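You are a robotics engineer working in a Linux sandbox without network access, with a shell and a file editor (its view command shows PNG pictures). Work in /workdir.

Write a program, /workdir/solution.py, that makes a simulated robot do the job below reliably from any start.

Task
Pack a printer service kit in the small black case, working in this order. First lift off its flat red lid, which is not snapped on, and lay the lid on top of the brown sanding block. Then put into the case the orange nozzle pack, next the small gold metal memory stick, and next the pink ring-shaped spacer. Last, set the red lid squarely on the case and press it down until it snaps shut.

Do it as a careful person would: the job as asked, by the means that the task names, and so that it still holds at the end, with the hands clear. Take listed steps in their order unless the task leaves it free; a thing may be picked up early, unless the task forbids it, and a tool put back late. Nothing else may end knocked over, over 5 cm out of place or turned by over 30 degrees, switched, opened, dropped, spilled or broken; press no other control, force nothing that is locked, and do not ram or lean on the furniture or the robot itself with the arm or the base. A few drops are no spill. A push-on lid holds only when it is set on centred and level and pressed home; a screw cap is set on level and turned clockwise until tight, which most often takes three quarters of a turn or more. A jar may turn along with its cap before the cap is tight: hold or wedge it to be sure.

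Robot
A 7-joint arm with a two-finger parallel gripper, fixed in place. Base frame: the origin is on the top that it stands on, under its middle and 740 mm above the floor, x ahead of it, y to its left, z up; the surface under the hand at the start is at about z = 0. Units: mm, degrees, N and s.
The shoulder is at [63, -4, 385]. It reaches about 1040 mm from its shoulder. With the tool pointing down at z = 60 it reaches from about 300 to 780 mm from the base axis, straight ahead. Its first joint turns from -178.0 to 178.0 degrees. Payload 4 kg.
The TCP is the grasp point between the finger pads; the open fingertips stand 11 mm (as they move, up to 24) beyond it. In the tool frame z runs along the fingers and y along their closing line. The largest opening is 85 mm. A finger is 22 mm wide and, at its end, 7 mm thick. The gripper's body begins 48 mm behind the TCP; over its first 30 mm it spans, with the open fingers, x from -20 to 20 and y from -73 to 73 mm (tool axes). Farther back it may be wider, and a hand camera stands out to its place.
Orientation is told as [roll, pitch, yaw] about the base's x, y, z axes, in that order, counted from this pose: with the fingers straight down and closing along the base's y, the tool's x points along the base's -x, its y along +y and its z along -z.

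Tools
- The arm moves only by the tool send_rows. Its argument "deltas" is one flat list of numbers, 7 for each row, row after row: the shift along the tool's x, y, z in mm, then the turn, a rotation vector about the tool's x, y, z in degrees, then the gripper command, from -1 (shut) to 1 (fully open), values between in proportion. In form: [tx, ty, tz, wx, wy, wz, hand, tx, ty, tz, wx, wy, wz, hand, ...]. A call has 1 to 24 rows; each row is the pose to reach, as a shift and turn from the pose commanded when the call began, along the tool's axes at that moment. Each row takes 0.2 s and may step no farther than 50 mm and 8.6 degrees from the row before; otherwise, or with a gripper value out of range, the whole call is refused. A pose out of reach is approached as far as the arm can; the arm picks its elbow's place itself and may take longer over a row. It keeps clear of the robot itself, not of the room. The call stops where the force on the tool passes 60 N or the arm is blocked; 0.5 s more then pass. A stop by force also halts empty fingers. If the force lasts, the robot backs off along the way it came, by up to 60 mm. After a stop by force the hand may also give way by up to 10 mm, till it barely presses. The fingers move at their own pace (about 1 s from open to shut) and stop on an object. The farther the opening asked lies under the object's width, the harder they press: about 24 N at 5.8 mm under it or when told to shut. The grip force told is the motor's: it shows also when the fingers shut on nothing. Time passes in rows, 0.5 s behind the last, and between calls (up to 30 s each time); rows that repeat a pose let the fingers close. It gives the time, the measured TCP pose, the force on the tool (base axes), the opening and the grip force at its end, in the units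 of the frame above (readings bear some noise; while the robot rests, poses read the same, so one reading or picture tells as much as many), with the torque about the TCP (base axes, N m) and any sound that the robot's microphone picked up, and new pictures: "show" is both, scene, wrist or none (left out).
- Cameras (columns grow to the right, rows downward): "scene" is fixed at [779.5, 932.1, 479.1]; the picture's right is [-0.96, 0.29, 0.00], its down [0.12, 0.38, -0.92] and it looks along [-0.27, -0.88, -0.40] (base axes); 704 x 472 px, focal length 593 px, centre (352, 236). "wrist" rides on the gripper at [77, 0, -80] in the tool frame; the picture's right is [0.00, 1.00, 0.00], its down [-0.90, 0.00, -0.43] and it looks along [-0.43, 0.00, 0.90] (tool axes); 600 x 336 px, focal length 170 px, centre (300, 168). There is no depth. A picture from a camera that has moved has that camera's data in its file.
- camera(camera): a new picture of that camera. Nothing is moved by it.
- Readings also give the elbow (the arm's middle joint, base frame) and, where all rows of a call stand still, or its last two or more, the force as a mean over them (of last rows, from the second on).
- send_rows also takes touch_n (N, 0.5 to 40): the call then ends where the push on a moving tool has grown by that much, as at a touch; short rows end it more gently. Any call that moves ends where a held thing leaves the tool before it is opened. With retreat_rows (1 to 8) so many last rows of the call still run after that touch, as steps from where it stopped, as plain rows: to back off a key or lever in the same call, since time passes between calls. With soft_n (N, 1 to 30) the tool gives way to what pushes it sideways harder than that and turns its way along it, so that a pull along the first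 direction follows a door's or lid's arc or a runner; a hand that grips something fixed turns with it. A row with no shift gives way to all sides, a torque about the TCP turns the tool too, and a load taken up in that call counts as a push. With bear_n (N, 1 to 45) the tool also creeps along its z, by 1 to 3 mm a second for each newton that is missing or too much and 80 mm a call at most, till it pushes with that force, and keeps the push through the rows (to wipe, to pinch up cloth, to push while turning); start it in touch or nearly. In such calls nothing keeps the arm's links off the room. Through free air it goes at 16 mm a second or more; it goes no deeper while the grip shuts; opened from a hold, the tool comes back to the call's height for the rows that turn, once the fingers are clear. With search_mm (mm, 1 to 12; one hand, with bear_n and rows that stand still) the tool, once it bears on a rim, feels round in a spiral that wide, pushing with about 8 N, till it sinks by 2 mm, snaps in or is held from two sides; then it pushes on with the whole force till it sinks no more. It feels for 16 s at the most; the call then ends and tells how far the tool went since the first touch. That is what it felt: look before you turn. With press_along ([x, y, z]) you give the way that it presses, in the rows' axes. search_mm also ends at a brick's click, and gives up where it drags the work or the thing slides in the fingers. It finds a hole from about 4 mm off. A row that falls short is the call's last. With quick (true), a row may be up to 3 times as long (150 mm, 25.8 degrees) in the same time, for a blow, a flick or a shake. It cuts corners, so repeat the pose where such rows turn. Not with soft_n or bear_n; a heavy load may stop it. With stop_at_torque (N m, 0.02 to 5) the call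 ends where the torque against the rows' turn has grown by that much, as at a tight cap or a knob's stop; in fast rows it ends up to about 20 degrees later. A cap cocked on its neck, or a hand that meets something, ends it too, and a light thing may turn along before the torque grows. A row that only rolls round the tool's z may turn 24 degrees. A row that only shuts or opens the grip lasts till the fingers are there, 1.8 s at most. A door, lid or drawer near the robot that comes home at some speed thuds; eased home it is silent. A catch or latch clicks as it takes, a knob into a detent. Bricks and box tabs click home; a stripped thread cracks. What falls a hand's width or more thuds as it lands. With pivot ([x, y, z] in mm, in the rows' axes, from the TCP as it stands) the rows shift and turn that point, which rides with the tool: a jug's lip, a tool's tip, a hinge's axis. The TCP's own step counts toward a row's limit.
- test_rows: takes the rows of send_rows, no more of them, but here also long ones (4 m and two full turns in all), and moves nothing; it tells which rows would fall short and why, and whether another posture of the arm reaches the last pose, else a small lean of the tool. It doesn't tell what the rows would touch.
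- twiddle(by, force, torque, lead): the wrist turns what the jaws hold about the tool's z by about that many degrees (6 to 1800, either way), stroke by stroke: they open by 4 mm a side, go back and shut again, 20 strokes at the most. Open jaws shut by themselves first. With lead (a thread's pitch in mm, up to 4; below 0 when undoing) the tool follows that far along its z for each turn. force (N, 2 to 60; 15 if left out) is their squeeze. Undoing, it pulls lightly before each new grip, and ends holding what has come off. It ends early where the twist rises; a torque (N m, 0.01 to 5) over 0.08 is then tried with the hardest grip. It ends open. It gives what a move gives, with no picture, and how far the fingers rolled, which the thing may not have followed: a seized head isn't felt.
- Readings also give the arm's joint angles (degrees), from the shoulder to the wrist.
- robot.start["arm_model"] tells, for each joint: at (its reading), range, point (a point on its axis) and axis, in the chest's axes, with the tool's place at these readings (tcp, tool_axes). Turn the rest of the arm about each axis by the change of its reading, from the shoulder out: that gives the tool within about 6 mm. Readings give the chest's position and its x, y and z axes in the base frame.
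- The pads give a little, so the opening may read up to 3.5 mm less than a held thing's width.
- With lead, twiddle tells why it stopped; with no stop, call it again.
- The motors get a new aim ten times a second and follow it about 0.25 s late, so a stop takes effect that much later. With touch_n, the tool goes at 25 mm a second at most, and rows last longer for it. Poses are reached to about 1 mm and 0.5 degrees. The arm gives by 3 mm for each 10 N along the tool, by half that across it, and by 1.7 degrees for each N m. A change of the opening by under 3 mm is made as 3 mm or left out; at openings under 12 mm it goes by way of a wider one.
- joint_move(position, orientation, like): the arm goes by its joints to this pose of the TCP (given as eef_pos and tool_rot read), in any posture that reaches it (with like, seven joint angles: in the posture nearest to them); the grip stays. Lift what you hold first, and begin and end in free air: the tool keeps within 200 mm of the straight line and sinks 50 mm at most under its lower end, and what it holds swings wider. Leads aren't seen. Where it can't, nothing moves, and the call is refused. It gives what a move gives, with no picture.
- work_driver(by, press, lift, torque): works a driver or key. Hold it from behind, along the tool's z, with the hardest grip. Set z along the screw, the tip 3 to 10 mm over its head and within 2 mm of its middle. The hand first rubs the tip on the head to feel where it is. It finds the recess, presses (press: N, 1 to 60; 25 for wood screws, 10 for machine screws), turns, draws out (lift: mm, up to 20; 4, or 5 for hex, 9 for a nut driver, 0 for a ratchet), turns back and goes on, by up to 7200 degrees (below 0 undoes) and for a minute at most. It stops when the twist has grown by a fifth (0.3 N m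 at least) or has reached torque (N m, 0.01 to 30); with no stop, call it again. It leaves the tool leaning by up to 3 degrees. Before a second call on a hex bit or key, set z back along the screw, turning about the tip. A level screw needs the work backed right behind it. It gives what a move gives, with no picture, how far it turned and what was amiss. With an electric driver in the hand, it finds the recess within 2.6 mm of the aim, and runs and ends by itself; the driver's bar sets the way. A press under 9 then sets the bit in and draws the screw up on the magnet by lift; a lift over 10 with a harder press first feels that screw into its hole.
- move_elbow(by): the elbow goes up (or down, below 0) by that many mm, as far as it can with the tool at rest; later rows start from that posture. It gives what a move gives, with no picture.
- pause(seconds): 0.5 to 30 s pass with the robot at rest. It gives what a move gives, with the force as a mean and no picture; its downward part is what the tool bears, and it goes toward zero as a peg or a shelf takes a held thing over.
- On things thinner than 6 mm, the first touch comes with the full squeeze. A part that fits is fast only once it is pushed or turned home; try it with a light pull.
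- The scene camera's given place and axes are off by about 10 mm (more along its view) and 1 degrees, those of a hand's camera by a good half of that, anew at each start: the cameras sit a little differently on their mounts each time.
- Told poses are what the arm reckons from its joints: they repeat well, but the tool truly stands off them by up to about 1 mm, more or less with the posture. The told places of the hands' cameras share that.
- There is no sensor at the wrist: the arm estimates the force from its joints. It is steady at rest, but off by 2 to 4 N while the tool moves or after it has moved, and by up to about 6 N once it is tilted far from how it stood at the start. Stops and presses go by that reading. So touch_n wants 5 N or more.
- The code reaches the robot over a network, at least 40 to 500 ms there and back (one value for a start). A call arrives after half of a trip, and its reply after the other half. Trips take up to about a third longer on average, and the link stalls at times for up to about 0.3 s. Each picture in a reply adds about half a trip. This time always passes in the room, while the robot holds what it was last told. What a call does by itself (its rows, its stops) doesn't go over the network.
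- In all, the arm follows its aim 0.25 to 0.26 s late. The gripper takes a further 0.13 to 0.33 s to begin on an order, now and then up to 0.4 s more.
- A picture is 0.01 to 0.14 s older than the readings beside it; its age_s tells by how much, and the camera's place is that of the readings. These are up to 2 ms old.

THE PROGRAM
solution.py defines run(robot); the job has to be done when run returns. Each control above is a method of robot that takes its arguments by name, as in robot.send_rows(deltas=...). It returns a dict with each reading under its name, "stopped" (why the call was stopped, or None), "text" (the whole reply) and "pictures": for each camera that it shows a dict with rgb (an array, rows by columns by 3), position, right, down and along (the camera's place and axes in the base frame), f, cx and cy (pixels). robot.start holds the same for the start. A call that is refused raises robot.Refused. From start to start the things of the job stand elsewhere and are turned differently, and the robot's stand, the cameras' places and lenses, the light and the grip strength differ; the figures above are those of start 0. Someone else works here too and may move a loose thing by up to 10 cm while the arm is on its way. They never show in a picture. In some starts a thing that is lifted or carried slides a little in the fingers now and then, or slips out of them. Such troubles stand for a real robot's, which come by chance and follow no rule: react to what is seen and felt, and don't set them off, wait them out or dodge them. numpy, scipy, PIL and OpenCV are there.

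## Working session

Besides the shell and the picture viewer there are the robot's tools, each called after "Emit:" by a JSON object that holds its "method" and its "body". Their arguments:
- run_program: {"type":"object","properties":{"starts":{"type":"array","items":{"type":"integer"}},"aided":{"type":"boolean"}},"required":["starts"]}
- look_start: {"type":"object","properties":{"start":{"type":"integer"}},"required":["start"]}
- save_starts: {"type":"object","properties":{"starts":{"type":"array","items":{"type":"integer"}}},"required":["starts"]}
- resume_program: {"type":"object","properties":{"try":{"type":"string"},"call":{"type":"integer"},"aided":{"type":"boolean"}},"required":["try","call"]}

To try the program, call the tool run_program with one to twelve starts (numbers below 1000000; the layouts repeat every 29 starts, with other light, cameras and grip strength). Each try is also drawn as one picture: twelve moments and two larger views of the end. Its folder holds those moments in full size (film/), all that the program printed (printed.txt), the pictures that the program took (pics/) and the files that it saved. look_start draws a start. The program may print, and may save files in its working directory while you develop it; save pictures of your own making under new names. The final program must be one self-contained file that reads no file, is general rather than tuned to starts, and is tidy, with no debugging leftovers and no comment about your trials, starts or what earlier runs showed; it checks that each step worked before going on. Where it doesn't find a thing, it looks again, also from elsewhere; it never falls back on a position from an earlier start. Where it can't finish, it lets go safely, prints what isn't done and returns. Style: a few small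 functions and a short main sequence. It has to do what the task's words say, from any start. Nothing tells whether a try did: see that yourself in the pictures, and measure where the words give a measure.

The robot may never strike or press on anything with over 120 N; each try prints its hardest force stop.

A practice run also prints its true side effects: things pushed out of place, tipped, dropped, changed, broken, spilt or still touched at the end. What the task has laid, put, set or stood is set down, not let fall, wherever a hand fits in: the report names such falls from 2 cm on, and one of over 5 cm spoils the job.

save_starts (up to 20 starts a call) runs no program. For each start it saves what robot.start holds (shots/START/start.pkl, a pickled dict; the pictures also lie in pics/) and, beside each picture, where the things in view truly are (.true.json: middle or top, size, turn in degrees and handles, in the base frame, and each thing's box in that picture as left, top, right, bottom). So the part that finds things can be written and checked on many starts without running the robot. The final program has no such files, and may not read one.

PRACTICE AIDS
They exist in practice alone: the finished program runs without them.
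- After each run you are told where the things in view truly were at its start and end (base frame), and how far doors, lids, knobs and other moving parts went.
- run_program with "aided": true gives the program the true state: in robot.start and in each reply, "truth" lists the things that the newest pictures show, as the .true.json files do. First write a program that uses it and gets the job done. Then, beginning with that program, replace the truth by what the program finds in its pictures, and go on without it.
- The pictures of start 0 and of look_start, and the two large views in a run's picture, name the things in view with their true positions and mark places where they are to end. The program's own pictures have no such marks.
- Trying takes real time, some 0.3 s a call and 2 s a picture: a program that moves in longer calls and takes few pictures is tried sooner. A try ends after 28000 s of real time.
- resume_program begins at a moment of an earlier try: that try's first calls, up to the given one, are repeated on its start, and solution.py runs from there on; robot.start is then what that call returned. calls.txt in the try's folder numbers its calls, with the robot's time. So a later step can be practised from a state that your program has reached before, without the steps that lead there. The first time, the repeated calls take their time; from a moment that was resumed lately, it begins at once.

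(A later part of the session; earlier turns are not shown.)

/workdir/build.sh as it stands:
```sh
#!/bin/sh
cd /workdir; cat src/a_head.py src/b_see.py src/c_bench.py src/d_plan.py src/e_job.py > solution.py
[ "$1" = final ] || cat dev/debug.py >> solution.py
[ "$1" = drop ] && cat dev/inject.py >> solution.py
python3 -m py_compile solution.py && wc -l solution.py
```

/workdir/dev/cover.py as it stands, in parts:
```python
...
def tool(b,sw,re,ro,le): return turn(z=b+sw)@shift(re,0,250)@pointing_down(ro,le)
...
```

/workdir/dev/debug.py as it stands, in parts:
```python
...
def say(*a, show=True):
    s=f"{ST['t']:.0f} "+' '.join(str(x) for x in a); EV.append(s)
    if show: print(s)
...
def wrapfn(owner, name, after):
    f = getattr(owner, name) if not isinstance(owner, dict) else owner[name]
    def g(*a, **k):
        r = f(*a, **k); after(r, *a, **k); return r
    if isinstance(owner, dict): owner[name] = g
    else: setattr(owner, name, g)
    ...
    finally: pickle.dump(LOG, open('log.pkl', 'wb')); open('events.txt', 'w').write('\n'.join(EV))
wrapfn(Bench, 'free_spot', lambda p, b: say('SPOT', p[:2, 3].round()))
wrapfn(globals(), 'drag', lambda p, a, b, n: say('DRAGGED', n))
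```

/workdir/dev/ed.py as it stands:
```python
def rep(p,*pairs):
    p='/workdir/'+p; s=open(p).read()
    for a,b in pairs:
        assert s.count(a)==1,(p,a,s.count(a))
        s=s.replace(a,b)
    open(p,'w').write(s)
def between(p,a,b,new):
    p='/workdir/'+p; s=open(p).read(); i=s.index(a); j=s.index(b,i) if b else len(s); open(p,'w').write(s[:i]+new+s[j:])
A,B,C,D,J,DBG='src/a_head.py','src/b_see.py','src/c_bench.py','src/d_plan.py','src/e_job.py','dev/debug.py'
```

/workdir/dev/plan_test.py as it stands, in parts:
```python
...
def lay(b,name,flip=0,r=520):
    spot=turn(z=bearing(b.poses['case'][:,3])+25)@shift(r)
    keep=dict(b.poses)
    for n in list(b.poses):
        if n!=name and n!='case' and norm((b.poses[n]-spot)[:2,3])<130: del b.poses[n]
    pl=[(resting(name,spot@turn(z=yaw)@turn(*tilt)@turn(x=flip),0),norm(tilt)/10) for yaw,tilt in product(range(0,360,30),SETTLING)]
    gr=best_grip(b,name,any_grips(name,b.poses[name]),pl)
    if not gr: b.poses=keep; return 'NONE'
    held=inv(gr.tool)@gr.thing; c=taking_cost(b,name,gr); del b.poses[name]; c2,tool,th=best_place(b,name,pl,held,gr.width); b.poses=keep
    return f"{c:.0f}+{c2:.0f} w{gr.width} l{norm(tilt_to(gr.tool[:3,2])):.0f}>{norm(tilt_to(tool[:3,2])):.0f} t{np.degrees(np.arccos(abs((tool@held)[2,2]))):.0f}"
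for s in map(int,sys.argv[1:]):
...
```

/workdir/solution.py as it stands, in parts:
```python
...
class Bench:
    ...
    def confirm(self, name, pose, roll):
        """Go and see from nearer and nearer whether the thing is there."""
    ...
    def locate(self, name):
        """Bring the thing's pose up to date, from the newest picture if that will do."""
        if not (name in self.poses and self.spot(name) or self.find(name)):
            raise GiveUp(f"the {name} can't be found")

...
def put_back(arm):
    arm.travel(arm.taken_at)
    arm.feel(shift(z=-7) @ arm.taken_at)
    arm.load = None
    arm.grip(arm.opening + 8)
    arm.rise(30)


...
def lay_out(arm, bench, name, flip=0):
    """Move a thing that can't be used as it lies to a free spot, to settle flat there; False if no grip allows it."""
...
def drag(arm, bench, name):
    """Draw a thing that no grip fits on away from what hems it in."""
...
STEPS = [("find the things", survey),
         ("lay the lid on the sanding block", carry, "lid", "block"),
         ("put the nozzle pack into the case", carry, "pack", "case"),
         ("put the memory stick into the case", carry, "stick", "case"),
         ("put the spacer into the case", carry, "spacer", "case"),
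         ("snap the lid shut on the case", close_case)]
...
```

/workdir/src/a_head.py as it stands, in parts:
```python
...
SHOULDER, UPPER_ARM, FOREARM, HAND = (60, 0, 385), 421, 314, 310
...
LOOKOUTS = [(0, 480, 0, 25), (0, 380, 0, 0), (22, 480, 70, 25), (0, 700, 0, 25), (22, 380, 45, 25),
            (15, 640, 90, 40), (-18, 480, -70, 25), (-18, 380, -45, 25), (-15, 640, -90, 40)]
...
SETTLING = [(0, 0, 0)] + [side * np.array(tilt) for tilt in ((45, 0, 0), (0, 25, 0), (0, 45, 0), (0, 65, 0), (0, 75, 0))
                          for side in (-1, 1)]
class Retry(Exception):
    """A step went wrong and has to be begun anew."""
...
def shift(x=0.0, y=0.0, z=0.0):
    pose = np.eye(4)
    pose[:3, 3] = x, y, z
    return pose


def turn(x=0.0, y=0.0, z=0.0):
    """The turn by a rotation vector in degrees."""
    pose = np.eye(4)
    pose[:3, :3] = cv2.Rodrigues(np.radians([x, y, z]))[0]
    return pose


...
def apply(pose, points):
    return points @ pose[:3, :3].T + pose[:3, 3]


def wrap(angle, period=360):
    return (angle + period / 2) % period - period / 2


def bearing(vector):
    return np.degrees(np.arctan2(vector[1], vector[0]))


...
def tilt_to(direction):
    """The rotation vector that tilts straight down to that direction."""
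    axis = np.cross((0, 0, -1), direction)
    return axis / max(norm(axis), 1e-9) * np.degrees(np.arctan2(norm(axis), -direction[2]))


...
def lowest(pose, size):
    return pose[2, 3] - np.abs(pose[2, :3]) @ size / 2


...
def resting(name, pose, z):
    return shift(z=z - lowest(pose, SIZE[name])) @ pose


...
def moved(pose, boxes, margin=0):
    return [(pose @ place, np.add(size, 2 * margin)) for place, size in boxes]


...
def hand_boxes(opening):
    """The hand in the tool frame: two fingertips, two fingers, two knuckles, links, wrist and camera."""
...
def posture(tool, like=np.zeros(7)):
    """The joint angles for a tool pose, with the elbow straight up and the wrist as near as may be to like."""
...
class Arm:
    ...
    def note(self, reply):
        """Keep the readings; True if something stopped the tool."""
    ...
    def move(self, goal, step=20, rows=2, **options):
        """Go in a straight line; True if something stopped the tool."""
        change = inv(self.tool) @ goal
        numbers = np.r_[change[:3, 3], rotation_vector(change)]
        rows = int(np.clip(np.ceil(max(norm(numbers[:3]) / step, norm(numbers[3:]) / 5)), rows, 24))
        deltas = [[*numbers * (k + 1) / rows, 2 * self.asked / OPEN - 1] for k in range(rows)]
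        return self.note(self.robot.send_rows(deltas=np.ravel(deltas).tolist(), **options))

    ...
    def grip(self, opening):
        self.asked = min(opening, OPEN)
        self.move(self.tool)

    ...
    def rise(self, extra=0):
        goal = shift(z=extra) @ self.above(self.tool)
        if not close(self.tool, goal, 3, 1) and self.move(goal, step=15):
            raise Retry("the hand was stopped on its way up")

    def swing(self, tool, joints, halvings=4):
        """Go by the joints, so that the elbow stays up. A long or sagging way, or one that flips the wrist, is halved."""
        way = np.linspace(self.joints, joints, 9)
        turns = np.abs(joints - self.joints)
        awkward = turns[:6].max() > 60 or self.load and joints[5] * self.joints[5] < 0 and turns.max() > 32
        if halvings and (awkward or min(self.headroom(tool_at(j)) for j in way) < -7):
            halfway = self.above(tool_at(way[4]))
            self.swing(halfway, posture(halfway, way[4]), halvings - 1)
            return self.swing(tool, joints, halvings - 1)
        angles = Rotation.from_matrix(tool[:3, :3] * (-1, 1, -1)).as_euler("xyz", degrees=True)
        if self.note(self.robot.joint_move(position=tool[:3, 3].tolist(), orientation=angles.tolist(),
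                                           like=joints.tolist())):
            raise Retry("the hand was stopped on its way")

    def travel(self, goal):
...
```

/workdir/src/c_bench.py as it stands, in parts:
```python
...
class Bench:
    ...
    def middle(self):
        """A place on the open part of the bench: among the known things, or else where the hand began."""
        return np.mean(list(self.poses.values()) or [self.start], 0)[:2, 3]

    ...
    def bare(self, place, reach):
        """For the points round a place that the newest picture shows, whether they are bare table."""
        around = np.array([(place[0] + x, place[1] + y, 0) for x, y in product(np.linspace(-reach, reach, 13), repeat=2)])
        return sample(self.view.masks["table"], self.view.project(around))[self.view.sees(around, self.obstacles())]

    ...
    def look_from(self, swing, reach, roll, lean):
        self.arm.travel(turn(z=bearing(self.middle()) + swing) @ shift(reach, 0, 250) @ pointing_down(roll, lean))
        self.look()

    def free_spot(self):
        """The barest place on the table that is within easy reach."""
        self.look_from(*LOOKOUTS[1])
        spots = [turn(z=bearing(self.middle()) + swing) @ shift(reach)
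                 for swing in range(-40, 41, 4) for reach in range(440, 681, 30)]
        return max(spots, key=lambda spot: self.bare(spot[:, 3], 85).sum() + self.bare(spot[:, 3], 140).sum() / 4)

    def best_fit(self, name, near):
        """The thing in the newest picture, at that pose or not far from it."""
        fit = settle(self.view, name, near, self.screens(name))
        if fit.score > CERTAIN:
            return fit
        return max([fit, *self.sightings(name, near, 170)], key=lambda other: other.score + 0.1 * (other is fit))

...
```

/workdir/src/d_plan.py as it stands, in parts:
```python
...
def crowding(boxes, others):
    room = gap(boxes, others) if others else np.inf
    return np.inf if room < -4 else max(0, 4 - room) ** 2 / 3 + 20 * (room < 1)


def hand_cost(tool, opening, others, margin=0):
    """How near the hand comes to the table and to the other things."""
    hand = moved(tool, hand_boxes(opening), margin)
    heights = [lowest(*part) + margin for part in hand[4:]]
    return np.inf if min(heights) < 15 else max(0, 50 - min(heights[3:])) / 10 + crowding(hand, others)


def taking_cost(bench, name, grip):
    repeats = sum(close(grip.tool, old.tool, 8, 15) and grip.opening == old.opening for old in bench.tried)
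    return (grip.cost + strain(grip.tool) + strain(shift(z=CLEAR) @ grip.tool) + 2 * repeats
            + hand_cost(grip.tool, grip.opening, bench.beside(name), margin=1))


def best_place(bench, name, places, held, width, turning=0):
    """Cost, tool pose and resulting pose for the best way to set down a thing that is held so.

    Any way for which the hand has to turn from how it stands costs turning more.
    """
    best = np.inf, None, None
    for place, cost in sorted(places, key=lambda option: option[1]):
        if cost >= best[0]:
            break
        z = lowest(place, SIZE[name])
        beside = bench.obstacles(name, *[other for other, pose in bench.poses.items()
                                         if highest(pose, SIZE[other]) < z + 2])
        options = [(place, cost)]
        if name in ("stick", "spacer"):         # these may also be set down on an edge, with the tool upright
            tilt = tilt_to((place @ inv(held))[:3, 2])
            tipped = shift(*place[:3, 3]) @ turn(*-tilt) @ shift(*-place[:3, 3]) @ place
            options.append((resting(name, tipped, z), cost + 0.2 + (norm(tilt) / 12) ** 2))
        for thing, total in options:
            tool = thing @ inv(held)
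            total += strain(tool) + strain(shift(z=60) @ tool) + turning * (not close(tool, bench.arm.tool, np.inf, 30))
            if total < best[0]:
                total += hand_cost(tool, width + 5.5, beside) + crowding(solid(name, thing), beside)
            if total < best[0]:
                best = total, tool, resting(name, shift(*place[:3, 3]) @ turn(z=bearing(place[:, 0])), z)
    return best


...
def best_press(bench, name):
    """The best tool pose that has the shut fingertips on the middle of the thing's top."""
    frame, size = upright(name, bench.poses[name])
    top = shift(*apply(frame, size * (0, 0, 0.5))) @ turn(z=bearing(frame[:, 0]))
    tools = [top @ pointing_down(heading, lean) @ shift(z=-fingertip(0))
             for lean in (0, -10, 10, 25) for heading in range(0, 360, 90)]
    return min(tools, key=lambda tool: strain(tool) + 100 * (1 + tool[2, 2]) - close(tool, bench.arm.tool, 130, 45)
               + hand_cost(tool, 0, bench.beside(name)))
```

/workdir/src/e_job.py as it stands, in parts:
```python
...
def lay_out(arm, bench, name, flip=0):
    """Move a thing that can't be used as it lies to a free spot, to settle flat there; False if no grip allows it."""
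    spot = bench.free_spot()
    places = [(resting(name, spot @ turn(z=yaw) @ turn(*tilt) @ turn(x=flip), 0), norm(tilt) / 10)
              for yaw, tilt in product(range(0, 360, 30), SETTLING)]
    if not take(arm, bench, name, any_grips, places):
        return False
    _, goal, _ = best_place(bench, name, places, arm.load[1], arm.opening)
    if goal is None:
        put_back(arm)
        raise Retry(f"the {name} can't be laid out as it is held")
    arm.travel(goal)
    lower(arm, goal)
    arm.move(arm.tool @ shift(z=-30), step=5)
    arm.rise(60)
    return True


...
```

```bash
cd /workdir; for s in 1 10 6; do grep -B9 -m1 "REFUSED" runs/021_start$s/events.txt | grep -v "^pic" | cut -c1-150; echo; done; grep -B14 -m1 "RETRY" runs/021_start22/events.txt | cut -c1-230; tail -n 12 runs/021_start6/calls.txt | cut -c1-300
```

```text
94 #55 send_rows [383.3, 195.9, 128.2] [-1, 55, 0, 106, -47, 62, -18] w62.1/34.8 F[0.0, 0.0, 0.1] None None
96 #56 joint_move [294.5, 214.2, 152.9] [29, 39, 0, 114, -19, 49, -55] w62.1/34.2 F[-0.4, -1.2, -1.4] None None
98 #57 joint_move [283.0, 236.7, 166.9] [43, 32, 0, 118, -6, 41, -72] w62.1/34.9 F[0.3, -0.8, -0.3] None None
100 #58 joint_move [261.7, 288.8, 171.0] [58, 28, 1, 123, 5, 29, -87] w62.1/34.2 F[0.7, 0.5, -0.1] None None
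103 #59 joint_move [163.0, 426.0, 182.4] [70, 28, -2, 127, -43, 7, -41] w62.1/34.0 F[0.8, -0.9, -0.9] None None
105 #60 joint_move [151.3, 442.3, 187.0] [81, 28, 2, 128, -54, -1, -33] w62.1/34.2 F[-1.4, 0.9, -1.8] None None
108 #61 joint_move [145.5, 414.5, 180.1] [85, 28, -3, 130, -98, -14, 10] w62.1/34.4 F[-0.4, 1.7, -0.1] None None
109 #62 joint_move [168.1, 369.9, 182.9] [95, 29, 1, 132, -105, -26, 16] w62.1/34.3 F[-0.3, 1.0, -1.2] None None
111 #63 joint_move [193.8, 339.1, 179.1] [101, 36, 0, 135, -98, -40, 7] w62.1/34.2 F[-1.9, 1.4, -0.2] None None
111 REFUSED joint_move it found no way there; nothing moved [101.  36.   0. 135. -98. -40.   7.] [116.  61.   0. 141. -76. -69. -24.]

93 #51 send_rows [445.8, 246.5, 133.3] [37, 68, 1, 55, 5, 96, 8] w82.5/0.1 F[-2.2, 0.9, 0.4] None None
96 #52 send_rows [445.8, 247.7, 83.2] [37, 73, 1, 54, 5, 93, 7] w82.5/0.2 F[-1.1, 1.1, -1.0] None None
98 #53 send_rows [445.9, 247.7, 83.4] [37, 73, 1, 54, 5, 93, 7] w62.1/25.8 F[-1.0, 1.3, -0.9] None None
99 #54 send_rows [445.6, 247.6, 116.8] [37, 70, 1, 55, 5, 95, 8] w62.1/25.4 F[-2.0, 0.0, -0.7] None None
102 #55 joint_move [322.1, 408.9, 141.9] [56, 53, -1, 77, -1, 67, -18] w62.1/25.6 F[-1.2, -0.1, -1.0] None None
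104 #56 joint_move [151.5, 494.4, 160.7] [75, 40, -1, 101, -8, 34, -42] w62.1/25.7 F[-0.8, -1.0, -1.1] None None
108 #57 joint_move [55.1, 574.9, 191.6] [85, 37, -1, 110, -60, 9, -5] w62.1/26.1 F[-0.2, -1.7, -1.8] None None
110 #58 joint_move [66.8, 558.7, 190.8] [91, 35, 0, 115, -80, -3, 9] w62.1/25.8 F[-0.1, 0.6, 1.4] None None
112 #59 joint_move [84.9, 489.0, 175.0] [96, 34, -1, 119, -112, -16, 33] w62.1/26.2 F[-0.1, 1.3, 0.6] None None
112 REFUSED joint_move it found no way there; nothing moved [  96.   34.   -1.  119. -112.  -16.   33.] [ 101.   34.    0.  124. -115.  -34.   31.]

119 #61 send_rows [405.5, 362.5, 130.9] [78, 59, 1, 119, -79, -59, 2] w82.4/0.1 F[-4.2, 2.4, -3.8] None None
122 #62 send_rows [405.9, 362.9, 80.5] [78, 67, 1, 116, -76, -60, -4] w82.4/0.0 F[-4.3, 2.5, -3.3] None None
124 #63 send_rows [405.4, 362.8, 80.4] [79, 67, 1, 116, -77, -60, -3] w62.0/32.8 F[-3.9, 1.2, -3.4] None None
126 #64 send_rows [405.2, 362.9, 114.8] [79, 62, 1, 118, -78, -59, 0] w62.0/32.2 F[-3.0, 2.7, -4.2] None None
128 #65 joint_move [292.6, 479.1, 136.6] [82, 47, 0, 117, -75, -35, 19] w62.0/32.3 F[-4.1, 2.4, -5.3] None None
130 #66 joint_move [137.8, 545.0, 155.5] [88, 40, 1, 116, -58, -12, 20] w62.0/32.8 F[-1.7, 3.0, -5.0] None None
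131 #67 joint_move [68.8, 540.6, 163.4] [90, 38, 0, 116, -47, -2, 19] w62.0/32.8 F[-1.0, 2.8, -4.3] None None
133 #68 joint_move [20.4, 509.9, 167.4] [92, 35, 0, 116, -25, 8, 7] w62.0/32.6 F[-1.4, 1.6, -3.6] None None
135 #69 joint_move [6.9, 426.5, 175.7] [98, 31, 2, 115, -1, 27, 2] w62.0/32.7 F[0.1, 1.3, -3.9] None None
135 REFUSED joint_move it found no way there; nothing moved [ 98.  31.   2. 115.  -1.  27.   2.] [102.  31.   0. 113.  14.  41.   8.]

114 #64 send_rows [448.6, -322.1, 116.8] [-36, 67, 1, 54, 5, 88, 10] w61.9/34.8 F[0.6, -3.4, -0.2] None None
117 #65 joint_move [388.3, -380.8, 130.4] [-46, 52, 0, 80, 6, 60, 37] w61.9/34.3 F[0.7, -0.9, 0.9] None None
119 #66 joint_move [316.5, -402.8, 145.1] [-56, 40, 0, 105, 7, 30, 63] w61.9/33.9 F[-0.8, -1.7, -0.3] None None
122 #67 joint_move [298.2, -473.0, 170.1] [-61, 36, 0, 115, 56, 7, 24] w61.9/34.8 F[0.9, -1.2, -0.3] None None
124 #68 joint_move [320.0, -434.8, 171.0] [-64, 34, -2, 120, 83, -5, 4] w61.9/34.2 F[-0.1, -1.6, -0.3] None None
127 #69 joint_move [319.4, -344.2, 161.8] [-66, 33, -2, 126, 113, -17, -21] w61.9/34.7 F[-0.2, -0.4, 0.2] None None
128 #70 joint_move [334.4, -225.7, 165.9] [-69, 35, -2, 130, 115, -35, -18] w61.9/35.2 F[-2.3, -2.3, -1.0] None None
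130 #71 joint_move [360.1, -138.5, 166.0] [-70, 46, 0, 136, 103, -50, 0] w61.9/34.8 F[0.4, -0.6, -0.6] None None
133 #72 joint_move [404.9, -117.7, 157.6] [-76, 78, -2, 144, 79, -77, 42] w61.9/34.9 F[0.5, -1.1, -0.3] None None
134 #73 send_rows [405.1, -118.9, 157.7] [-76, 78, -2, 143, 79, -77, 42] w61.9/34.3 F[0.5, -1.8, 0.3] None None
139 #74 send_rows [405.4, -117.6, 71.4] [-76, 91, -1, 133, 79, -78, 45] w61.9/34.7 F[2.5, -1.4, 0.5] stopped in row 24: the force on the tool changed by as much as was asked; the commanded pose now lies on the row's line, as far a
141 #75 send_rows [405.4, -117.6, 71.5] [-75, 90, -1, 133, 78, -78, 45] w68.0/0.1 F[2.1, -1.3, -0.5] None None
142 #76 send_rows [377.2, -125.2, 79.4] [-79, 89, 2, 134, 84, -78, 45] w67.6/0.0 F[3.0, -1.7, -0.4] None None
146 #77 send_rows [378.5, -123.9, 179.8] [-101, 78, -22, 145, 79, -48, 45] w67.6/0.1 F[-0.5, -0.8, 0.1] stopped in row 7: the arm was blocked (upper arm on something outside); the commanded pose is now the measured one None
146 RETRY the hand was stopped on its way up
60 118.0 s send_rows
61 119.0 s send_rows
62 122.2 s send_rows
63 124.3 s send_rows
64 125.5 s send_rows
65 127.8 s joint_move
66 129.8 s joint_move
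67 131.4 s joint_move
68 133.2 s joint_move
69 135.2 s joint_move
70 138.6 s joint_move
71 138.7 s camera
```

```bash
cd /workdir/dev; python3 - <<'E'
from ed import *
rep(A,('''        if self.note(self.robot.joint_move(position=tool[:3, 3].tolist(), orientation=angles.tolist(),
                                           like=joints.tolist())):
            raise Retry("the hand was stopped on its way")
''','''        try:
            stopped = self.note(self.robot.joint_move(position=tool[:3, 3].tolist(), orientation=angles.tolist(),
                                                      like=joints.tolist()))
        except self.robot.Refused:
            stopped = self.move(tool)
        if stopped:
            raise Retry("the hand was stopped on its way")
'''))
between(C,'    def free_spot','    def best_fit','''    def free_spots(self):
        """The barest places on the table, near and far, each with a cost for what lies round it."""
        self.look_from(*LOOKOUTS[0])
        for reach in range(460, 701, 60):
            spots = [turn(z=bearing(self.middle()) + swing) @ shift(reach) for swing in range(-36, 37, 3)]
            costs = [(169 - self.bare(spot[:, 3], 80).sum()) / 3 + (169 - self.bare(spot[:, 3], 130).sum()) / 25
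                     for spot in spots]
            yield spots[np.argmin(costs)], min(costs)

''')
between(D,'def hand_cost','def taking_cost','''def hand_cost(bench, tool, opening, others, margin=0):
    """How near the hand comes to the table and to other things.

    A hand that leans far brings the arm down, which is safe only over the open bench and away from the base.
    """
    hand, wrist = moved(tool, hand_boxes(opening), margin), apply(tool, np.array([0, 0, -HAND]))
    heights = [lowest(*part) + margin for part in hand[4:]]
    if min(heights) < 15:
        return np.inf
    astray = max(0, abs(wrap(bearing(wrist) - bearing(bench.middle()))) - 25) + max(0, 340 - norm(wrist[:2])) / 4
    return (max(0, norm(tilt_to(tool[:3, 2])) - 35) * astray / 50 + max(0, 50 - min(heights[3:])) / 10
            + crowding(hand, others))


''')
rep(D,("hand_cost(grip.tool,","hand_cost(bench, grip.tool,"),("hand_cost(tool, width","hand_cost(bench, tool, width"),("hand_cost(tool, 0,","hand_cost(bench, tool, 0,"))
rep(J,('''    spot = bench.free_spot()
    places = [(resting(name, spot @ turn(z=yaw) @ turn(*tilt) @ turn(x=flip), 0), norm(tilt) / 10)
              for yaw, tilt in product(range(0, 360, 30), SETTLING)]
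''','''    places = [(resting(name, spot @ turn(z=yaw) @ turn(*tilt) @ turn(x=flip), 0), cost + norm(tilt) / 10)
              for (spot, cost), yaw, tilt in product(bench.free_spots(), range(0, 360, 30), SETTLING)]
'''),
('''    arm.move(arm.tool @ shift(z=-30), step=5)
    arm.rise(60)
''','''    arm.move(arm.tool @ shift(z=-20), step=5)
    arm.rise()
'''))
rep(DBG,("wrapfn(Bench, 'free_spot', lambda p, b: say('SPOT', p[:2, 3].round()))\n","wrapfn(globals(), 'lay_out', lambda ok, a, b, n, **k: say('LAID', n, ok, a.tool[:3, 3].round(), a.joints.round()))\n"))
rep('dev/plan_test.py',('''    spot=turn(z=bearing(b.poses['case'][:,3])+25)@shift(r)
''','''    spots=[turn(z=bearing(b.middle())+15)@shift(r) for r in range(460,701,60)]; spot=spots[2]
'''),("for yaw,tilt in product(range(0,360,30),SETTLING)]","for spot,yaw,tilt in product(spots,range(0,360,30),SETTLING)]"),
('''t{np.degrees(np.arccos(abs((tool@held)[2,2]))):.0f}"''','''t{np.degrees(np.arccos(abs((tool@held)[2,2]))):.0f} j{(posture(gr.tool)[[0,1,3]]-(bearing(b.middle()),0,0)).round().astype(int)}{(posture(tool)[[0,1,3]]-(bearing(b.middle()),0,0)).round().astype(int)}"'''))
E
cd ..; export OMP_NUM_THREADS=1; (timeout 500 python3 dev/plan_test.py $(seq 0 14) > /tmp/p1 2>&1 &  timeout 500 python3 dev/plan_test.py $(seq 15 28) > /tmp/p2 2>&1; wait); cat /tmp/p1 /tmp/p2
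```

```text
0 flip 4+7 w62 l50>65 t65 j[16 70 73][ 20  71 119]|pack 2+5 w18 l20>48 t45 j[-2 73 48][  3  65 106]|pack 4+5 w40 l20>65 t45 j[-2 71 46][ 20  74 120]|stick 3+11 w6 l30>61 t75 j[-38  58 130][-11  74  97]|1+0|1+2|1+2|1+1|1+1 press 0 22s
1 flip 4+7 w62 l50>65 t65 j[-29  62 103][ 22  71 118]|1+0|2+1|0+2|1+1|1+1 press 0 8s
2 flip 3+7 w62 l50>65 t65 j[-14  75  58][ 22  71 117]|0+0|1+1|0+1|1+2|0+0 press 0 7s
3 flip 4+7 w62 l50>65 t65 j[-28  68  79][ 15  72 121]|1+0|1+1|0+2|1+1|1+0 press 0 7s
4 flip 4+7 w62 l50>65 t65 j[19 67 82][ 16  72 121]|1+0|2+1|4+3|1+2|0+1 press 0 7s
5 flip 4+7 w62 l50>65 t65 j[-9 76 56][ 22  71 117]|0+1|1+1|stick LAY 2+0 w50 l0>0 t0 j[  9  56 101][19 73 52]|1+2|1+0 press 0 6s
6 flip 2+9 w62 l30>75 t75 j[-4 72 48][ 23  80 113]|0+0|1+1|0+2|1+2|0+0 press 0 6s
7 flip 4+7 w62 l50>65 t65 j[ 27  61 110][ 22  71 118]|pack NONE|pack 2+5 w18 l30>52 t45 j[-6 71 49][ 26  63 116]|stick 3+5 w50 l10>35 t45 j[ 48  55 105][ 22  61 122]|1+0|pack LAY 4+0 w80 l30>30 t0 j[-6 79 44][ 22  59 129]|0+2|1+2|1+0 press 0 25s
8 flip 4+7 w62 l50>65 t65 j[10 78 48][  8  71 118]|1+0|2+2|1+2|1+1|1+1 press 0 12s
9 flip 3+8 w62 l40>65 t75 j[16 75 48][ 21  71 118]|1+0|5+2|0+2|1+1|0+1 press 0 9s
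10 flip 3+8 w62 l40>65 t75 j[ 4 73 55][  0  71 107]|0+1|2+1|1+1|1+2|1+0 press 0 4s
11 flip 3+7 w62 l50>65 t65 j[15 74 61][ 21  71 119]|0+0|2+1|1+1|1+2|0+0 press 0 4s
12 flip 3+8 w62 l40>65 t75 j[-10  75  49][ 22  71 116]|1+2|1+1|1+1|1+2|1+0 press 0 8s
13 flip 3+8 w62 l40>65 t75 j[-25  56 105][ 22  71 117]|1+0|6+2|1+2|1+1|0+1 press 0 7s
14 flip 4+7 w62 l50>65 t65 j[-25  69  74][ 22  71 117]|pack 1+5 w18 l0>45 t45 j[ 4 67 59][  5  65 101]|pack 0+5 w18 l0>45 t45 j[ 4 64 59][-3 67 80]|stick 3+5 w50 l10>35 t45 j[ 33  52 129][ 22  61 122]|1+1|2+1|1+2|1+2|1+1 press 0 18s
15 flip 3+8 w62 l40>65 t75 j[-9 77 45][ 22  71 116]|0+0|2+1|2+1|1+2|0+0 press 0 7s
16 flip 2+9 w62 l30>75 t75 j[-7 71 51][ 23  80 113]|1+1|3+1|1+2|1+2|1+0 press 0 7s
17 flip 3+7 w62 l50>65 t65 j[ 4 79 47][ 22  71 117]|0+1|3+2|1+1|0+2|1+0 press 0 6s
18 flip 2+9 w62 l30>75 t75 j[ 6 69 56][ -2  79 104]|1+0|1+1|0+1|1+2|1+0 press 0 10s
19 flip 3+8 w62 l40>65 t75 j[21 61 87][ 22  71 116]|1+1|1+1|0+2|1+2|1+1 press 0 7s
20 flip 3+8 w62 l40>65 t75 j[-13  77  45][ 22  71 116]|0+0|1+1|1+1|1+2|1+0 press 0 6s
21 flip 2+9 w62 l30>75 t75 j[-5 72 48][ 23  80 113]|pack 4+6 w18 l50>57 t45 j[-15  78  56][-7 84 45]|pack 6+1 w40 l50>40 t0 j[-14  75  55][ 22  63 109]|stick 14+5 w50 l40>5 t45 j[32 69 82][19 69 60]|0+1|1+1|0+2|1+2|1+0 press 0 16s
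22 flip 2+9 w62 l30>75 t75 j[-13  70  54][ 14  81 117]|1+0|2+1|1+2|1+2|1+0 press 0 5s
23 flip 3+8 w62 l40>65 t75 j[-8 77 42][ 22  71 116]|1+0|1+1|2+3|1+2|1+0 press 0 8s
24 flip 3+8 w62 l40>65 t75 j[-9 74 50][ 23  71 115]|0+2|3+1|1+2|0+2|2+0 press 0 8s
25 flip 3+8 w62 l40>65 t75 j[-29  74  52][  8  71 116]|1+0|2+1|0+1|1+2|1+0 press 0 6s
26 flip 3+8 w62 l40>65 t75 j[13 73 53][ 22  71 117]|1+0|1+2|0+2|1+1|0+1 press 0 10s
27 flip 3+8 w62 l40>65 t75 j[-23  74  51][ 22  71 116]|1+0|2+1|1+2|0+2|1+0 press 0 8s
28 flip 3+8 w62 l40>65 t75 j[-26  60  91][ 22  71 116]|pack 3+6 w18 l30>52 t45 j[ 5 78 41][-1 68 98]|pack 5+6 w18 l50>63 t45 j[-22  82  37][ 26  71 117]|stick 4+5 w50 l10>35 t45 j[ 32  54 112][ 22  61 122]|1+0|1+1|0+2|0+1|0+1 press 0 27s
```

```bash
cd /workdir; cat > dev/try_flip.py <<'E'

def _flip(arm, bench):
    if arm.load: put_back(arm)
    bench.locate("lid")
    if ST['truth']['lid']['tilt'] < 90: lay_out(arm, bench, "lid", flip=180)
    arm.dropped.add("lid"); bench.locate("lid"); t = ST['truth']['lid']; say('flipped', t['centre'], t['tilt'])
def _drag(arm, bench, name):
    bench.confirm(name, bench.poses[name], 0); a = ST['truth'][name]['centre']; drag(arm, bench, name); bench.locate(name); t = ST['truth'][name]; say('drag', name, np.subtract(t['centre'], a), t['tilt'])
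STEPS[1:-1] = [('', _flip)] + [('', _drag, n) for n in ('lid', 'stick', 'spacer')]
E
./build.sh; cat dev/try_flip.py >> solution.py
```

```text
1125 solution.py
```

Emit:
{"method": "run_program", "body": {"starts": [22,1,6], "aided": true}}

```text
start 22: the program ran to its end; ended at 143 s after 79 calls; force stops 0; side effects: none; picture: runs/022_start22/film.png
truly, at the start (base frame, mm): fuse case lid middle [430.0, -313.0, 67.0], turned 155.0 degrees; sanding block middle [166.0, -221.0, 15.0], turned 116.0 degrees; nozzle pack middle [654.0, -118.0, 9.0], turned 50.0 degrees; fuse case middle [430.0, -313.0, 30.0], turned 155.0 degrees; metal memory stick middle [226.0, 208.0, 3.0], turned -7.0 degrees; pink printed spacer middle [514.0, -265.0, 10.0], turned -5.0 degrees; sponge middle [247.0, -106.0, 16.0]
truly, at the end (base frame, mm): fuse case lid middle [836.0, -387.0, 6.0], turned 168.0 degrees; sanding block middle [166.0, -221.0, 15.0], turned 116.0 degrees; nozzle pack middle [654.0, -118.0, 9.0], turned 50.0 degrees; fuse case middle [430.0, -313.0, 30.0], turned 155.0 degrees; metal memory stick middle [226.0, 208.0, 3.0], turned -7.0 degrees; pink printed spacer middle [514.0, -265.0, 10.0], turned -5.0 degrees; stuck first layer middle [594.0, -467.0, 9.0], turned 135.0 degrees; spare build plate middle [594.0, -467.0, 3.0], turned 135.0 degrees; ruler middle [520.0, -541.0, 2.0], turned 135.0 degrees; grey filament spool middle [771.0, -700.0, 33.0], turned -105.0 degrees; orange printed star middle [530.0, -627.0, 6.0], turned 108.0 degrees; green printed cube middle [456.0, -548.0, 13.0], turned 172.0 degrees; orange printed gear middle [470.0, -612.0, 10.0], turned 135.0 degrees
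truly, parts that move: tweezer leaf turns from 0 (shut) to 4 (open) degrees: -0 at the start, -0 to -0 on the way, -0 at the end
131 RETRY the lid slipped out
137 flipped [836.0, -387.0, 6.0] 180
Stopped: the lid is out of reach. Not done: ; ; ; snap the lid shut on the case.
end 143 snapped False cpu 15

start 1: the program ran to its end; ended at 281 s after 138 calls; force stops 0; side effects: fuse case tipped; fuse case was pushed out of place; picture: runs/022_start1/film.png
truly, at the start (base frame, mm): fuse case lid middle [363.0, 228.0, 67.0], turned -57.0 degrees; sanding block middle [381.0, 68.0, 15.0], turned -62.0 degrees; nozzle pack middle [708.0, 428.0, 9.0], turned 170.0 degrees; fuse case middle [362.0, 228.0, 30.0], turned -57.0 degrees; metal memory stick middle [414.0, 406.0, 3.0], turned -171.0 degrees; pink printed spacer middle [470.0, 124.0, 10.0], turned 34.0 degrees; steel tweezers middle [434.0, -30.0, 4.0], turned 166.0 degrees; tweezer leaf middle [437.0, -36.0, 4.0], turned to -0.0 degrees (shut 0.0, open 4.0); pink printed cube middle [588.0, -38.0, 13.0], turned 116.0 degrees; grey printed bracket middle [490.0, -102.0, 18.0], turned -32.0 degrees; sponge middle [250.0, 150.0, 16.0]; blue printed gear middle [585.0, -100.0, 10.0], turned 79.0 degrees; cross screwdriver middle [480.0, -170.0, 15.0], turned -178.0 degrees; wire brush middle [300.0, -118.0, 20.0], turned -179.0 degrees; blue printed hook middle [651.0, -73.0, 8.0], turned -106.0 degrees; green printed cube middle [710.0, -15.0, 13.0], turned -143.0 degrees
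truly, at the end (base frame, mm): fuse case lid middle [584.0, 310.0, 56.0], turned 172.0 degrees; sanding block middle [381.0, 68.0, 15.0], turned -62.0 degrees; nozzle pack middle [708.0, 428.0, 9.0], turned 170.0 degrees; fuse case middle [620.0, 305.0, 56.0], turned 176.0 degrees; metal memory stick middle [414.0, 406.0, 3.0], turned -171.0 degrees; pink printed spacer middle [470.0, 124.0, 10.0], turned 34.0 degrees; stuck first layer middle [750.0, 140.0, 9.0], turned 180.0 degrees; spare build plate middle [750.0, 140.0, 3.0], turned 180.0 degrees; green printed cube middle [710.0, -15.0, 13.0], turned -143.0 degrees; pink printed cube middle [588.0, -38.0, 13.0], turned 116.0 degrees; ruler middle [750.0, 35.0, 2.0], turned 180.0 degrees; blue printed hook middle [651.0, -73.0, 8.0], turned -106.0 degrees; orange printed gear middle [765.0, -50.0, 10.0], turned 180.0 degrees; blue printed gear middle [585.0, -100.0, 10.0], turned 79.0 degrees; steel tweezers middle [434.0, -30.0, 4.0], turned 166.0 degrees; orange printed star middle [818.0, -19.0, 6.0], turned 153.0 degrees
truly, parts that move: tweezer leaf turns from 0 (shut) to 4 (open) degrees: -0 at the start, -0 to -0 on the way, -0 at the end
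122 RETRY the lid didn't come to rest where it should
203 LAID lid True [520. 309. 105.] [ 60.  66.   1. 118. -59. -66.  -5.]
228 confirm lid [363. 229.  10.] False pic 38
233 confirm lid [ 284. -224.    4.] False pic 39
251 confirm lid [612. 322.   6.] False pic 41
Stopped: the lid can't be found. Not done: ; ; ; ; snap the lid shut on the case.
end 281 snapped True cpu 33

start 6: the program ran to its end; ended at 793 s after 404 calls; force stops 0; side effects: none; picture: runs/022_start6/film.png
truly, at the start (base frame, mm): fuse case lid middle [449.0, 362.0, 67.0], turned 180.0 degrees; sanding block middle [462.0, 145.0, 15.0], turned 48.0 degrees; nozzle pack middle [687.0, 361.0, 9.0], turned -141.0 degrees; fuse case middle [450.0, 362.0, 30.0], turned 180.0 degrees; metal memory stick middle [378.0, 521.0, 3.0], turned -160.0 degrees; pink printed spacer middle [595.0, 529.0, 10.0], turned 165.0 degrees; pink printed cube middle [588.0, 12.0, 13.0], turned 116.0 degrees; blue printed gear middle [585.0, -50.0, 10.0], turned 79.0 degrees; grey printed bracket middle [490.0, -52.0, 18.0], turned -32.0 degrees; blue printed hook middle [651.0, -23.0, 8.0], turned -106.0 degrees; cross screwdriver middle [480.0, -120.0, 15.0], turned -178.0 degrees; steel tweezers middle [434.0, 20.0, 4.0], turned 166.0 degrees; tweezer leaf middle [437.0, 14.0, 4.0], turned to -0.0 degrees (shut 0.0, open 4.0); white printed spacer middle [698.0, -66.0, 10.0], turned 42.0 degrees; hex key middle [670.0, -115.0, 3.0], turned -175.0 degrees; green printed cube middle [710.0, 35.0, 13.0], turned -143.0 degrees
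truly, at the end (base frame, mm): fuse case lid middle [413.0, 364.0, 66.0], turned -175.0 degrees; sanding block middle [462.0, 145.0, 15.0], turned 48.0 degrees; nozzle pack middle [687.0, 361.0, 9.0], turned -141.0 degrees; fuse case middle [449.0, 363.0, 30.0], turned -179.0 degrees; metal memory stick middle [378.0, 521.0, 3.0], turned -160.0 degrees; pink printed spacer middle [595.0, 529.0, 10.0], turned 165.0 degrees; sponge middle [250.0, 200.0, 16.0]; stuck first layer middle [750.0, 190.0, 9.0], turned 180.0 degrees; spare build plate middle [750.0, 190.0, 3.0], turned 180.0 degrees; steel tweezers middle [434.0, 20.0, 4.0], turned 166.0 degrees; tweezer leaf middle [437.0, 14.0, 4.0], turned to -0.0 degrees (shut 0.0, open 4.0); pink printed cube middle [588.0, 12.0, 13.0], turned 116.0 degrees
truly, parts that move: tweezer leaf turns from 0 (shut) to 4 (open) degrees: -0 at the start, -0 to -0 on the way, -0 at the end
140 RETRY the lid didn't come to rest where it should
216 RETRY the lid didn't come to rest where it should
224 REFUSED joint_move it found no way there; nothing moved [ 58.  40.   0. 111. 106. -22. -25.] [ 58.  40.   0. 111.  71.  -9.  21.]
228 REFUSED joint_move it found no way there; nothing moved [ 59.  40.   1. 110. 136.  -6. -38.] [ 59.  41.   0. 111.  35.   3.  68.]
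296 RETRY the lid didn't come to rest where it should
371 RETRY the lid didn't come to rest where it should
453 RETRY the lid didn't come to rest where it should
531 RETRY the lid didn't come to rest where it should
606 RETRY the lid didn't come to rest where it should
684 RETRY the lid didn't come to rest where it should
768 RETRY the lid didn't come to rest where it should
Stopped: the lid didn't come to rest where it should. Not done: ; ; ; ; snap the lid shut on the case.
end 793 snapped False cpu 93
```

```bash
cd /workdir; for s in 1 6 22; do grep -B16 -m1 "RETRY" runs/022_start$s/events.txt | grep -v "^pic" | cut -c1-140; echo; done; grep -B3 -A3 -m1 "snap$" runs/022_start1/events.txt | cut -c1-140
```

```text
90 fit lid 0.88 [0.7, -1.2, 0.0] moved 2
90 grip lid (np.int64(62), np.int64(82), 2.6, array([379., 202.,  83.]), 40)
95 #56 send_rows [378.7, 204.5, 133.0] [4, 49, -1, 110, -45, 52, -24] w82.4/0.1 F[-0.1, -0.2, 0.1] None None
96 #57 send_rows [380.2, 201.9, 133.1] [4, 49, -1, 110, -45, 52, -24] w82.4/0.0 F[0.5, 0.1, -0.2] None None
99 #58 send_rows [379.2, 202.4, 83.6] [3, 55, -2, 110, -48, 47, -19] w82.4/0.0 F[0.5, 1.1, 0.3] None None
101 #59 send_rows [379.3, 202.2, 84.0] [3, 55, -2, 110, -48, 47, -19] w62.1/34.0 F[0.4, 1.1, 0.4] None None
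102 #60 send_rows [378.2, 202.0, 117.2] [3, 51, -2, 111, -46, 50, -22] w62.1/34.5 F[0.4, 0.2, -0.3] None None
104 #61 joint_move [431.2, 182.3, 148.7] [16, 38, 0, 110, -22, 38, -20] w62.1/33.7 F[-1.0, -0.1, -0.8] None None
106 #62 joint_move [478.8, 201.2, 162.6] [22, 36, 0, 109, -12, 28, -16] w62.1/34.5 F[-0.5, 0.4, -0.4] None None
107 #63 joint_move [521.8, 248.2, 171.0] [29, 36, 1, 110, -4, 16, -11] w62.1/34.5 F[-0.9, -0.1, -0.4] None None
109 #64 joint_move [535.8, 294.9, 173.8] [30, 38, -1, 109, -12, 8, 4] w62.1/34.7 F[-0.1, 0.0, 0.1] None None
111 #65 joint_move [551.3, 326.9, 173.0] [33, 40, 0, 109, -9, 0, 8] w62.1/34.7 F[-1.5, 1.0, -0.3] None None
113 #66 joint_move [526.7, 437.7, 172.5] [39, 45, -1, 109, 23, -18, -11] w62.1/33.9 F[0.1, 0.9, -1.4] None None
116 #67 joint_move [299.6, 610.0, 164.2] [53, 59, 2, 110, 49, -58, -11] w62.1/33.9 F[0.9, -0.3, -1.3] None None
117 #68 send_rows [300.1, 610.0, 164.4] [53, 59, 2, 110, 49, -58, -11] w62.1/33.8 F[0.9, -0.3, -1.2] None None
122 #69 send_rows [298.8, 610.7, 72.0] [53, 72, 2, 104, 45, -63, -5] w62.1/34.5 F[-1.3, -0.7, -0.1] None None
122 RETRY the lid didn't come to rest where it should

108 fit lid 0.93 [0.8, 0.9, 0.0] moved 1
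108 grip lid (np.int64(62), np.int64(82), 1.9, array([472., 363.,  84.]), 30)
113 #61 send_rows [469.9, 363.7, 133.4] [32, 68, -1, 48, -15, 90, -29] w82.4/0.1 F[0.9, 0.5, -1.9] None None
114 #62 send_rows [472.2, 362.9, 133.7] [32, 68, -1, 48, -14, 90, -29] w82.4/0.1 F[-0.3, 1.8, -0.8] None None
117 #63 send_rows [472.1, 363.1, 83.1] [32, 73, -1, 47, -14, 86, -28] w82.4/0.0 F[0.7, -0.5, -0.7] None None
119 #64 send_rows [472.0, 363.0, 83.2] [32, 73, -1, 47, -14, 86, -28] w62.0/32.2 F[0.7, -0.5, -0.6] None None
120 #65 send_rows [471.4, 362.6, 117.4] [32, 70, -1, 48, -14, 88, -29] w62.0/32.1 F[-1.0, 0.1, -2.4] None None
123 #66 joint_move [533.4, 408.8, 144.3] [38, 57, 0, 63, -5, 60, -17] w62.0/32.7 F[-0.9, 0.0, -2.2] None None
124 #67 joint_move [559.0, 440.3, 155.8] [41, 53, 0, 71, 0, 43, -11] w62.0/32.7 F[-1.0, 1.2, -1.5] None None
126 #68 joint_move [567.3, 481.2, 162.7] [44, 51, 0, 80, 5, 23, -6] w62.0/32.5 F[-3.8, 0.9, -4.3] None None
128 #69 joint_move [558.9, 533.1, 167.9] [47, 52, 0, 87, 10, 2, -1] w62.0/32.3 F[-3.4, 0.5, -5.9] None None
130 #70 joint_move [490.1, 596.6, 169.5] [50, 53, 0, 94, 32, -19, -11] w62.0/33.3 F[-2.9, 3.5, -5.9] None None
132 #71 joint_move [371.4, 639.2, 165.0] [51, 58, -3, 102, 39, -42, -7] w62.0/32.8 F[-4.8, 3.8, -5.9] None None
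134 #72 joint_move [240.8, 637.9, 157.6] [54, 67, -3, 108, 46, -69, -2] w62.0/32.3 F[-5.0, 3.3, -6.5] None None
135 #73 send_rows [241.8, 637.0, 158.5] [53, 67, -3, 108, 46, -69, -2] w62.0/32.4 F[-4.0, 2.0, -6.3] None None
140 #74 send_rows [240.9, 637.7, 66.0] [53, 80, -3, 100, 46, -73, 2] w62.0/32.9 F[-4.2, 2.7, -7.5] None None
140 RETRY the lid didn't come to rest where it should

103 grip lid (np.int64(62), np.int64(82), 1.9, array([ 450., -323.,   84.]), 30)
106 #56 send_rows [442.4, -186.2, 249.9] [-28, 16, 0, 129, -12, 10, 16] w82.3/0.1 F[0.9, -2.7, -1.9] None None
109 #57 joint_move [486.5, -250.6, 181.3] [-31, 41, 1, 92, -5, 50, 15] w82.3/0.0 F[0.1, -1.7, 1.6] None None
112 #58 joint_move [449.6, -322.6, 133.1] [-36, 66, 0, 54, 6, 90, 10] w82.3/0.0 F[1.5, -1.5, 1.5] None None
112 fit lid 0.98 [-0.6, 0.3, 0.0] moved 1
112 grip lid (np.int64(62), np.int64(82), 1.9, array([ 449., -322.,   84.]), 30)
115 #60 send_rows [449.5, -322.5, 133.1] [-36, 66, 0, 54, 6, 90, 10] w82.3/0.0 F[1.5, -1.5, 1.5] None None
116 #61 send_rows [449.6, -321.4, 134.6] [-36, 66, 0, 54, 6, 90, 10] w82.3/0.1 F[0.8, -1.9, 1.0] None None
120 #62 send_rows [449.6, -321.7, 82.7] [-36, 70, 1, 54, 6, 85, 10] w82.3/0.1 F[-1.1, 0.3, 1.9] None None
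122 #63 send_rows [449.6, -321.9, 82.9] [-36, 70, 0, 54, 6, 85, 10] w61.9/34.3 F[-0.6, 0.0, 1.9] None None
123 #64 send_rows [449.7, -322.7, 116.7] [-36, 67, 0, 54, 6, 88, 11] w61.9/34.6 F[-0.5, -1.0, -0.9] None None
125 #65 joint_move [553.6, -327.3, 140.1] [-30, 56, 0, 68, 8, 59, 18] w61.9/34.4 F[0.6, -0.6, -0.9] None None
127 #66 joint_move [609.4, -316.7, 153.4] [-28, 51, -1, 76, 9, 42, 22] w61.9/34.2 F[-0.1, -0.8, -1.1] None None
129 #67 joint_move [662.8, -292.2, 163.8] [-25, 49, -1, 85, 12, 23, 23] w61.9/34.7 F[-1.4, -0.4, -1.5] None None
131 #68 joint_move [712.7, -257.2, 168.2] [-22, 49, 0, 92, 10, 3, 28] w27.3/1.6 F[0.1, -2.1, -0.5] the held thing left the tool; the command
131 RETRY the lid slipped out

137 #76 joint_move [431.2, 173.5, 148.8] [15, 38, -1, 109, -18, 39, -23] w62.1/34.4 F[1.0, -0.8, 0.2] None None
139 #77 joint_move [393.6, 182.5, 128.5] [10, 44, 0, 110, -33, 46, -22] w62.1/34.4 F[1.5, 0.9, -0.1] None None
140 #78 joint_move [379.4, 202.0, 107.4] [4, 52, 0, 111, -48, 50, -20] w62.1/34.3 F[-0.5, -1.0, 1.1] None None
143 #79 send_rows [378.8, 202.5, 83.1] [4, 56, -1, 110, -49, 48, -18] w62.1/34.4 F[0.8, 0.2, -0.7] stopped in row 8: the force on the tool c
144 #80 send_rows [379.1, 202.6, 83.8] [4, 55, -1, 110, -48, 48, -18] w70.8/0.0 F[0.0, 0.0, -0.2] None None
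145 #81 send_rows [378.6, 202.0, 134.3] [5, 48, 0, 111, -46, 53, -23] w70.8/0.1 F[-1.1, 0.6, 0.1] None None
pic 28 wrist
```

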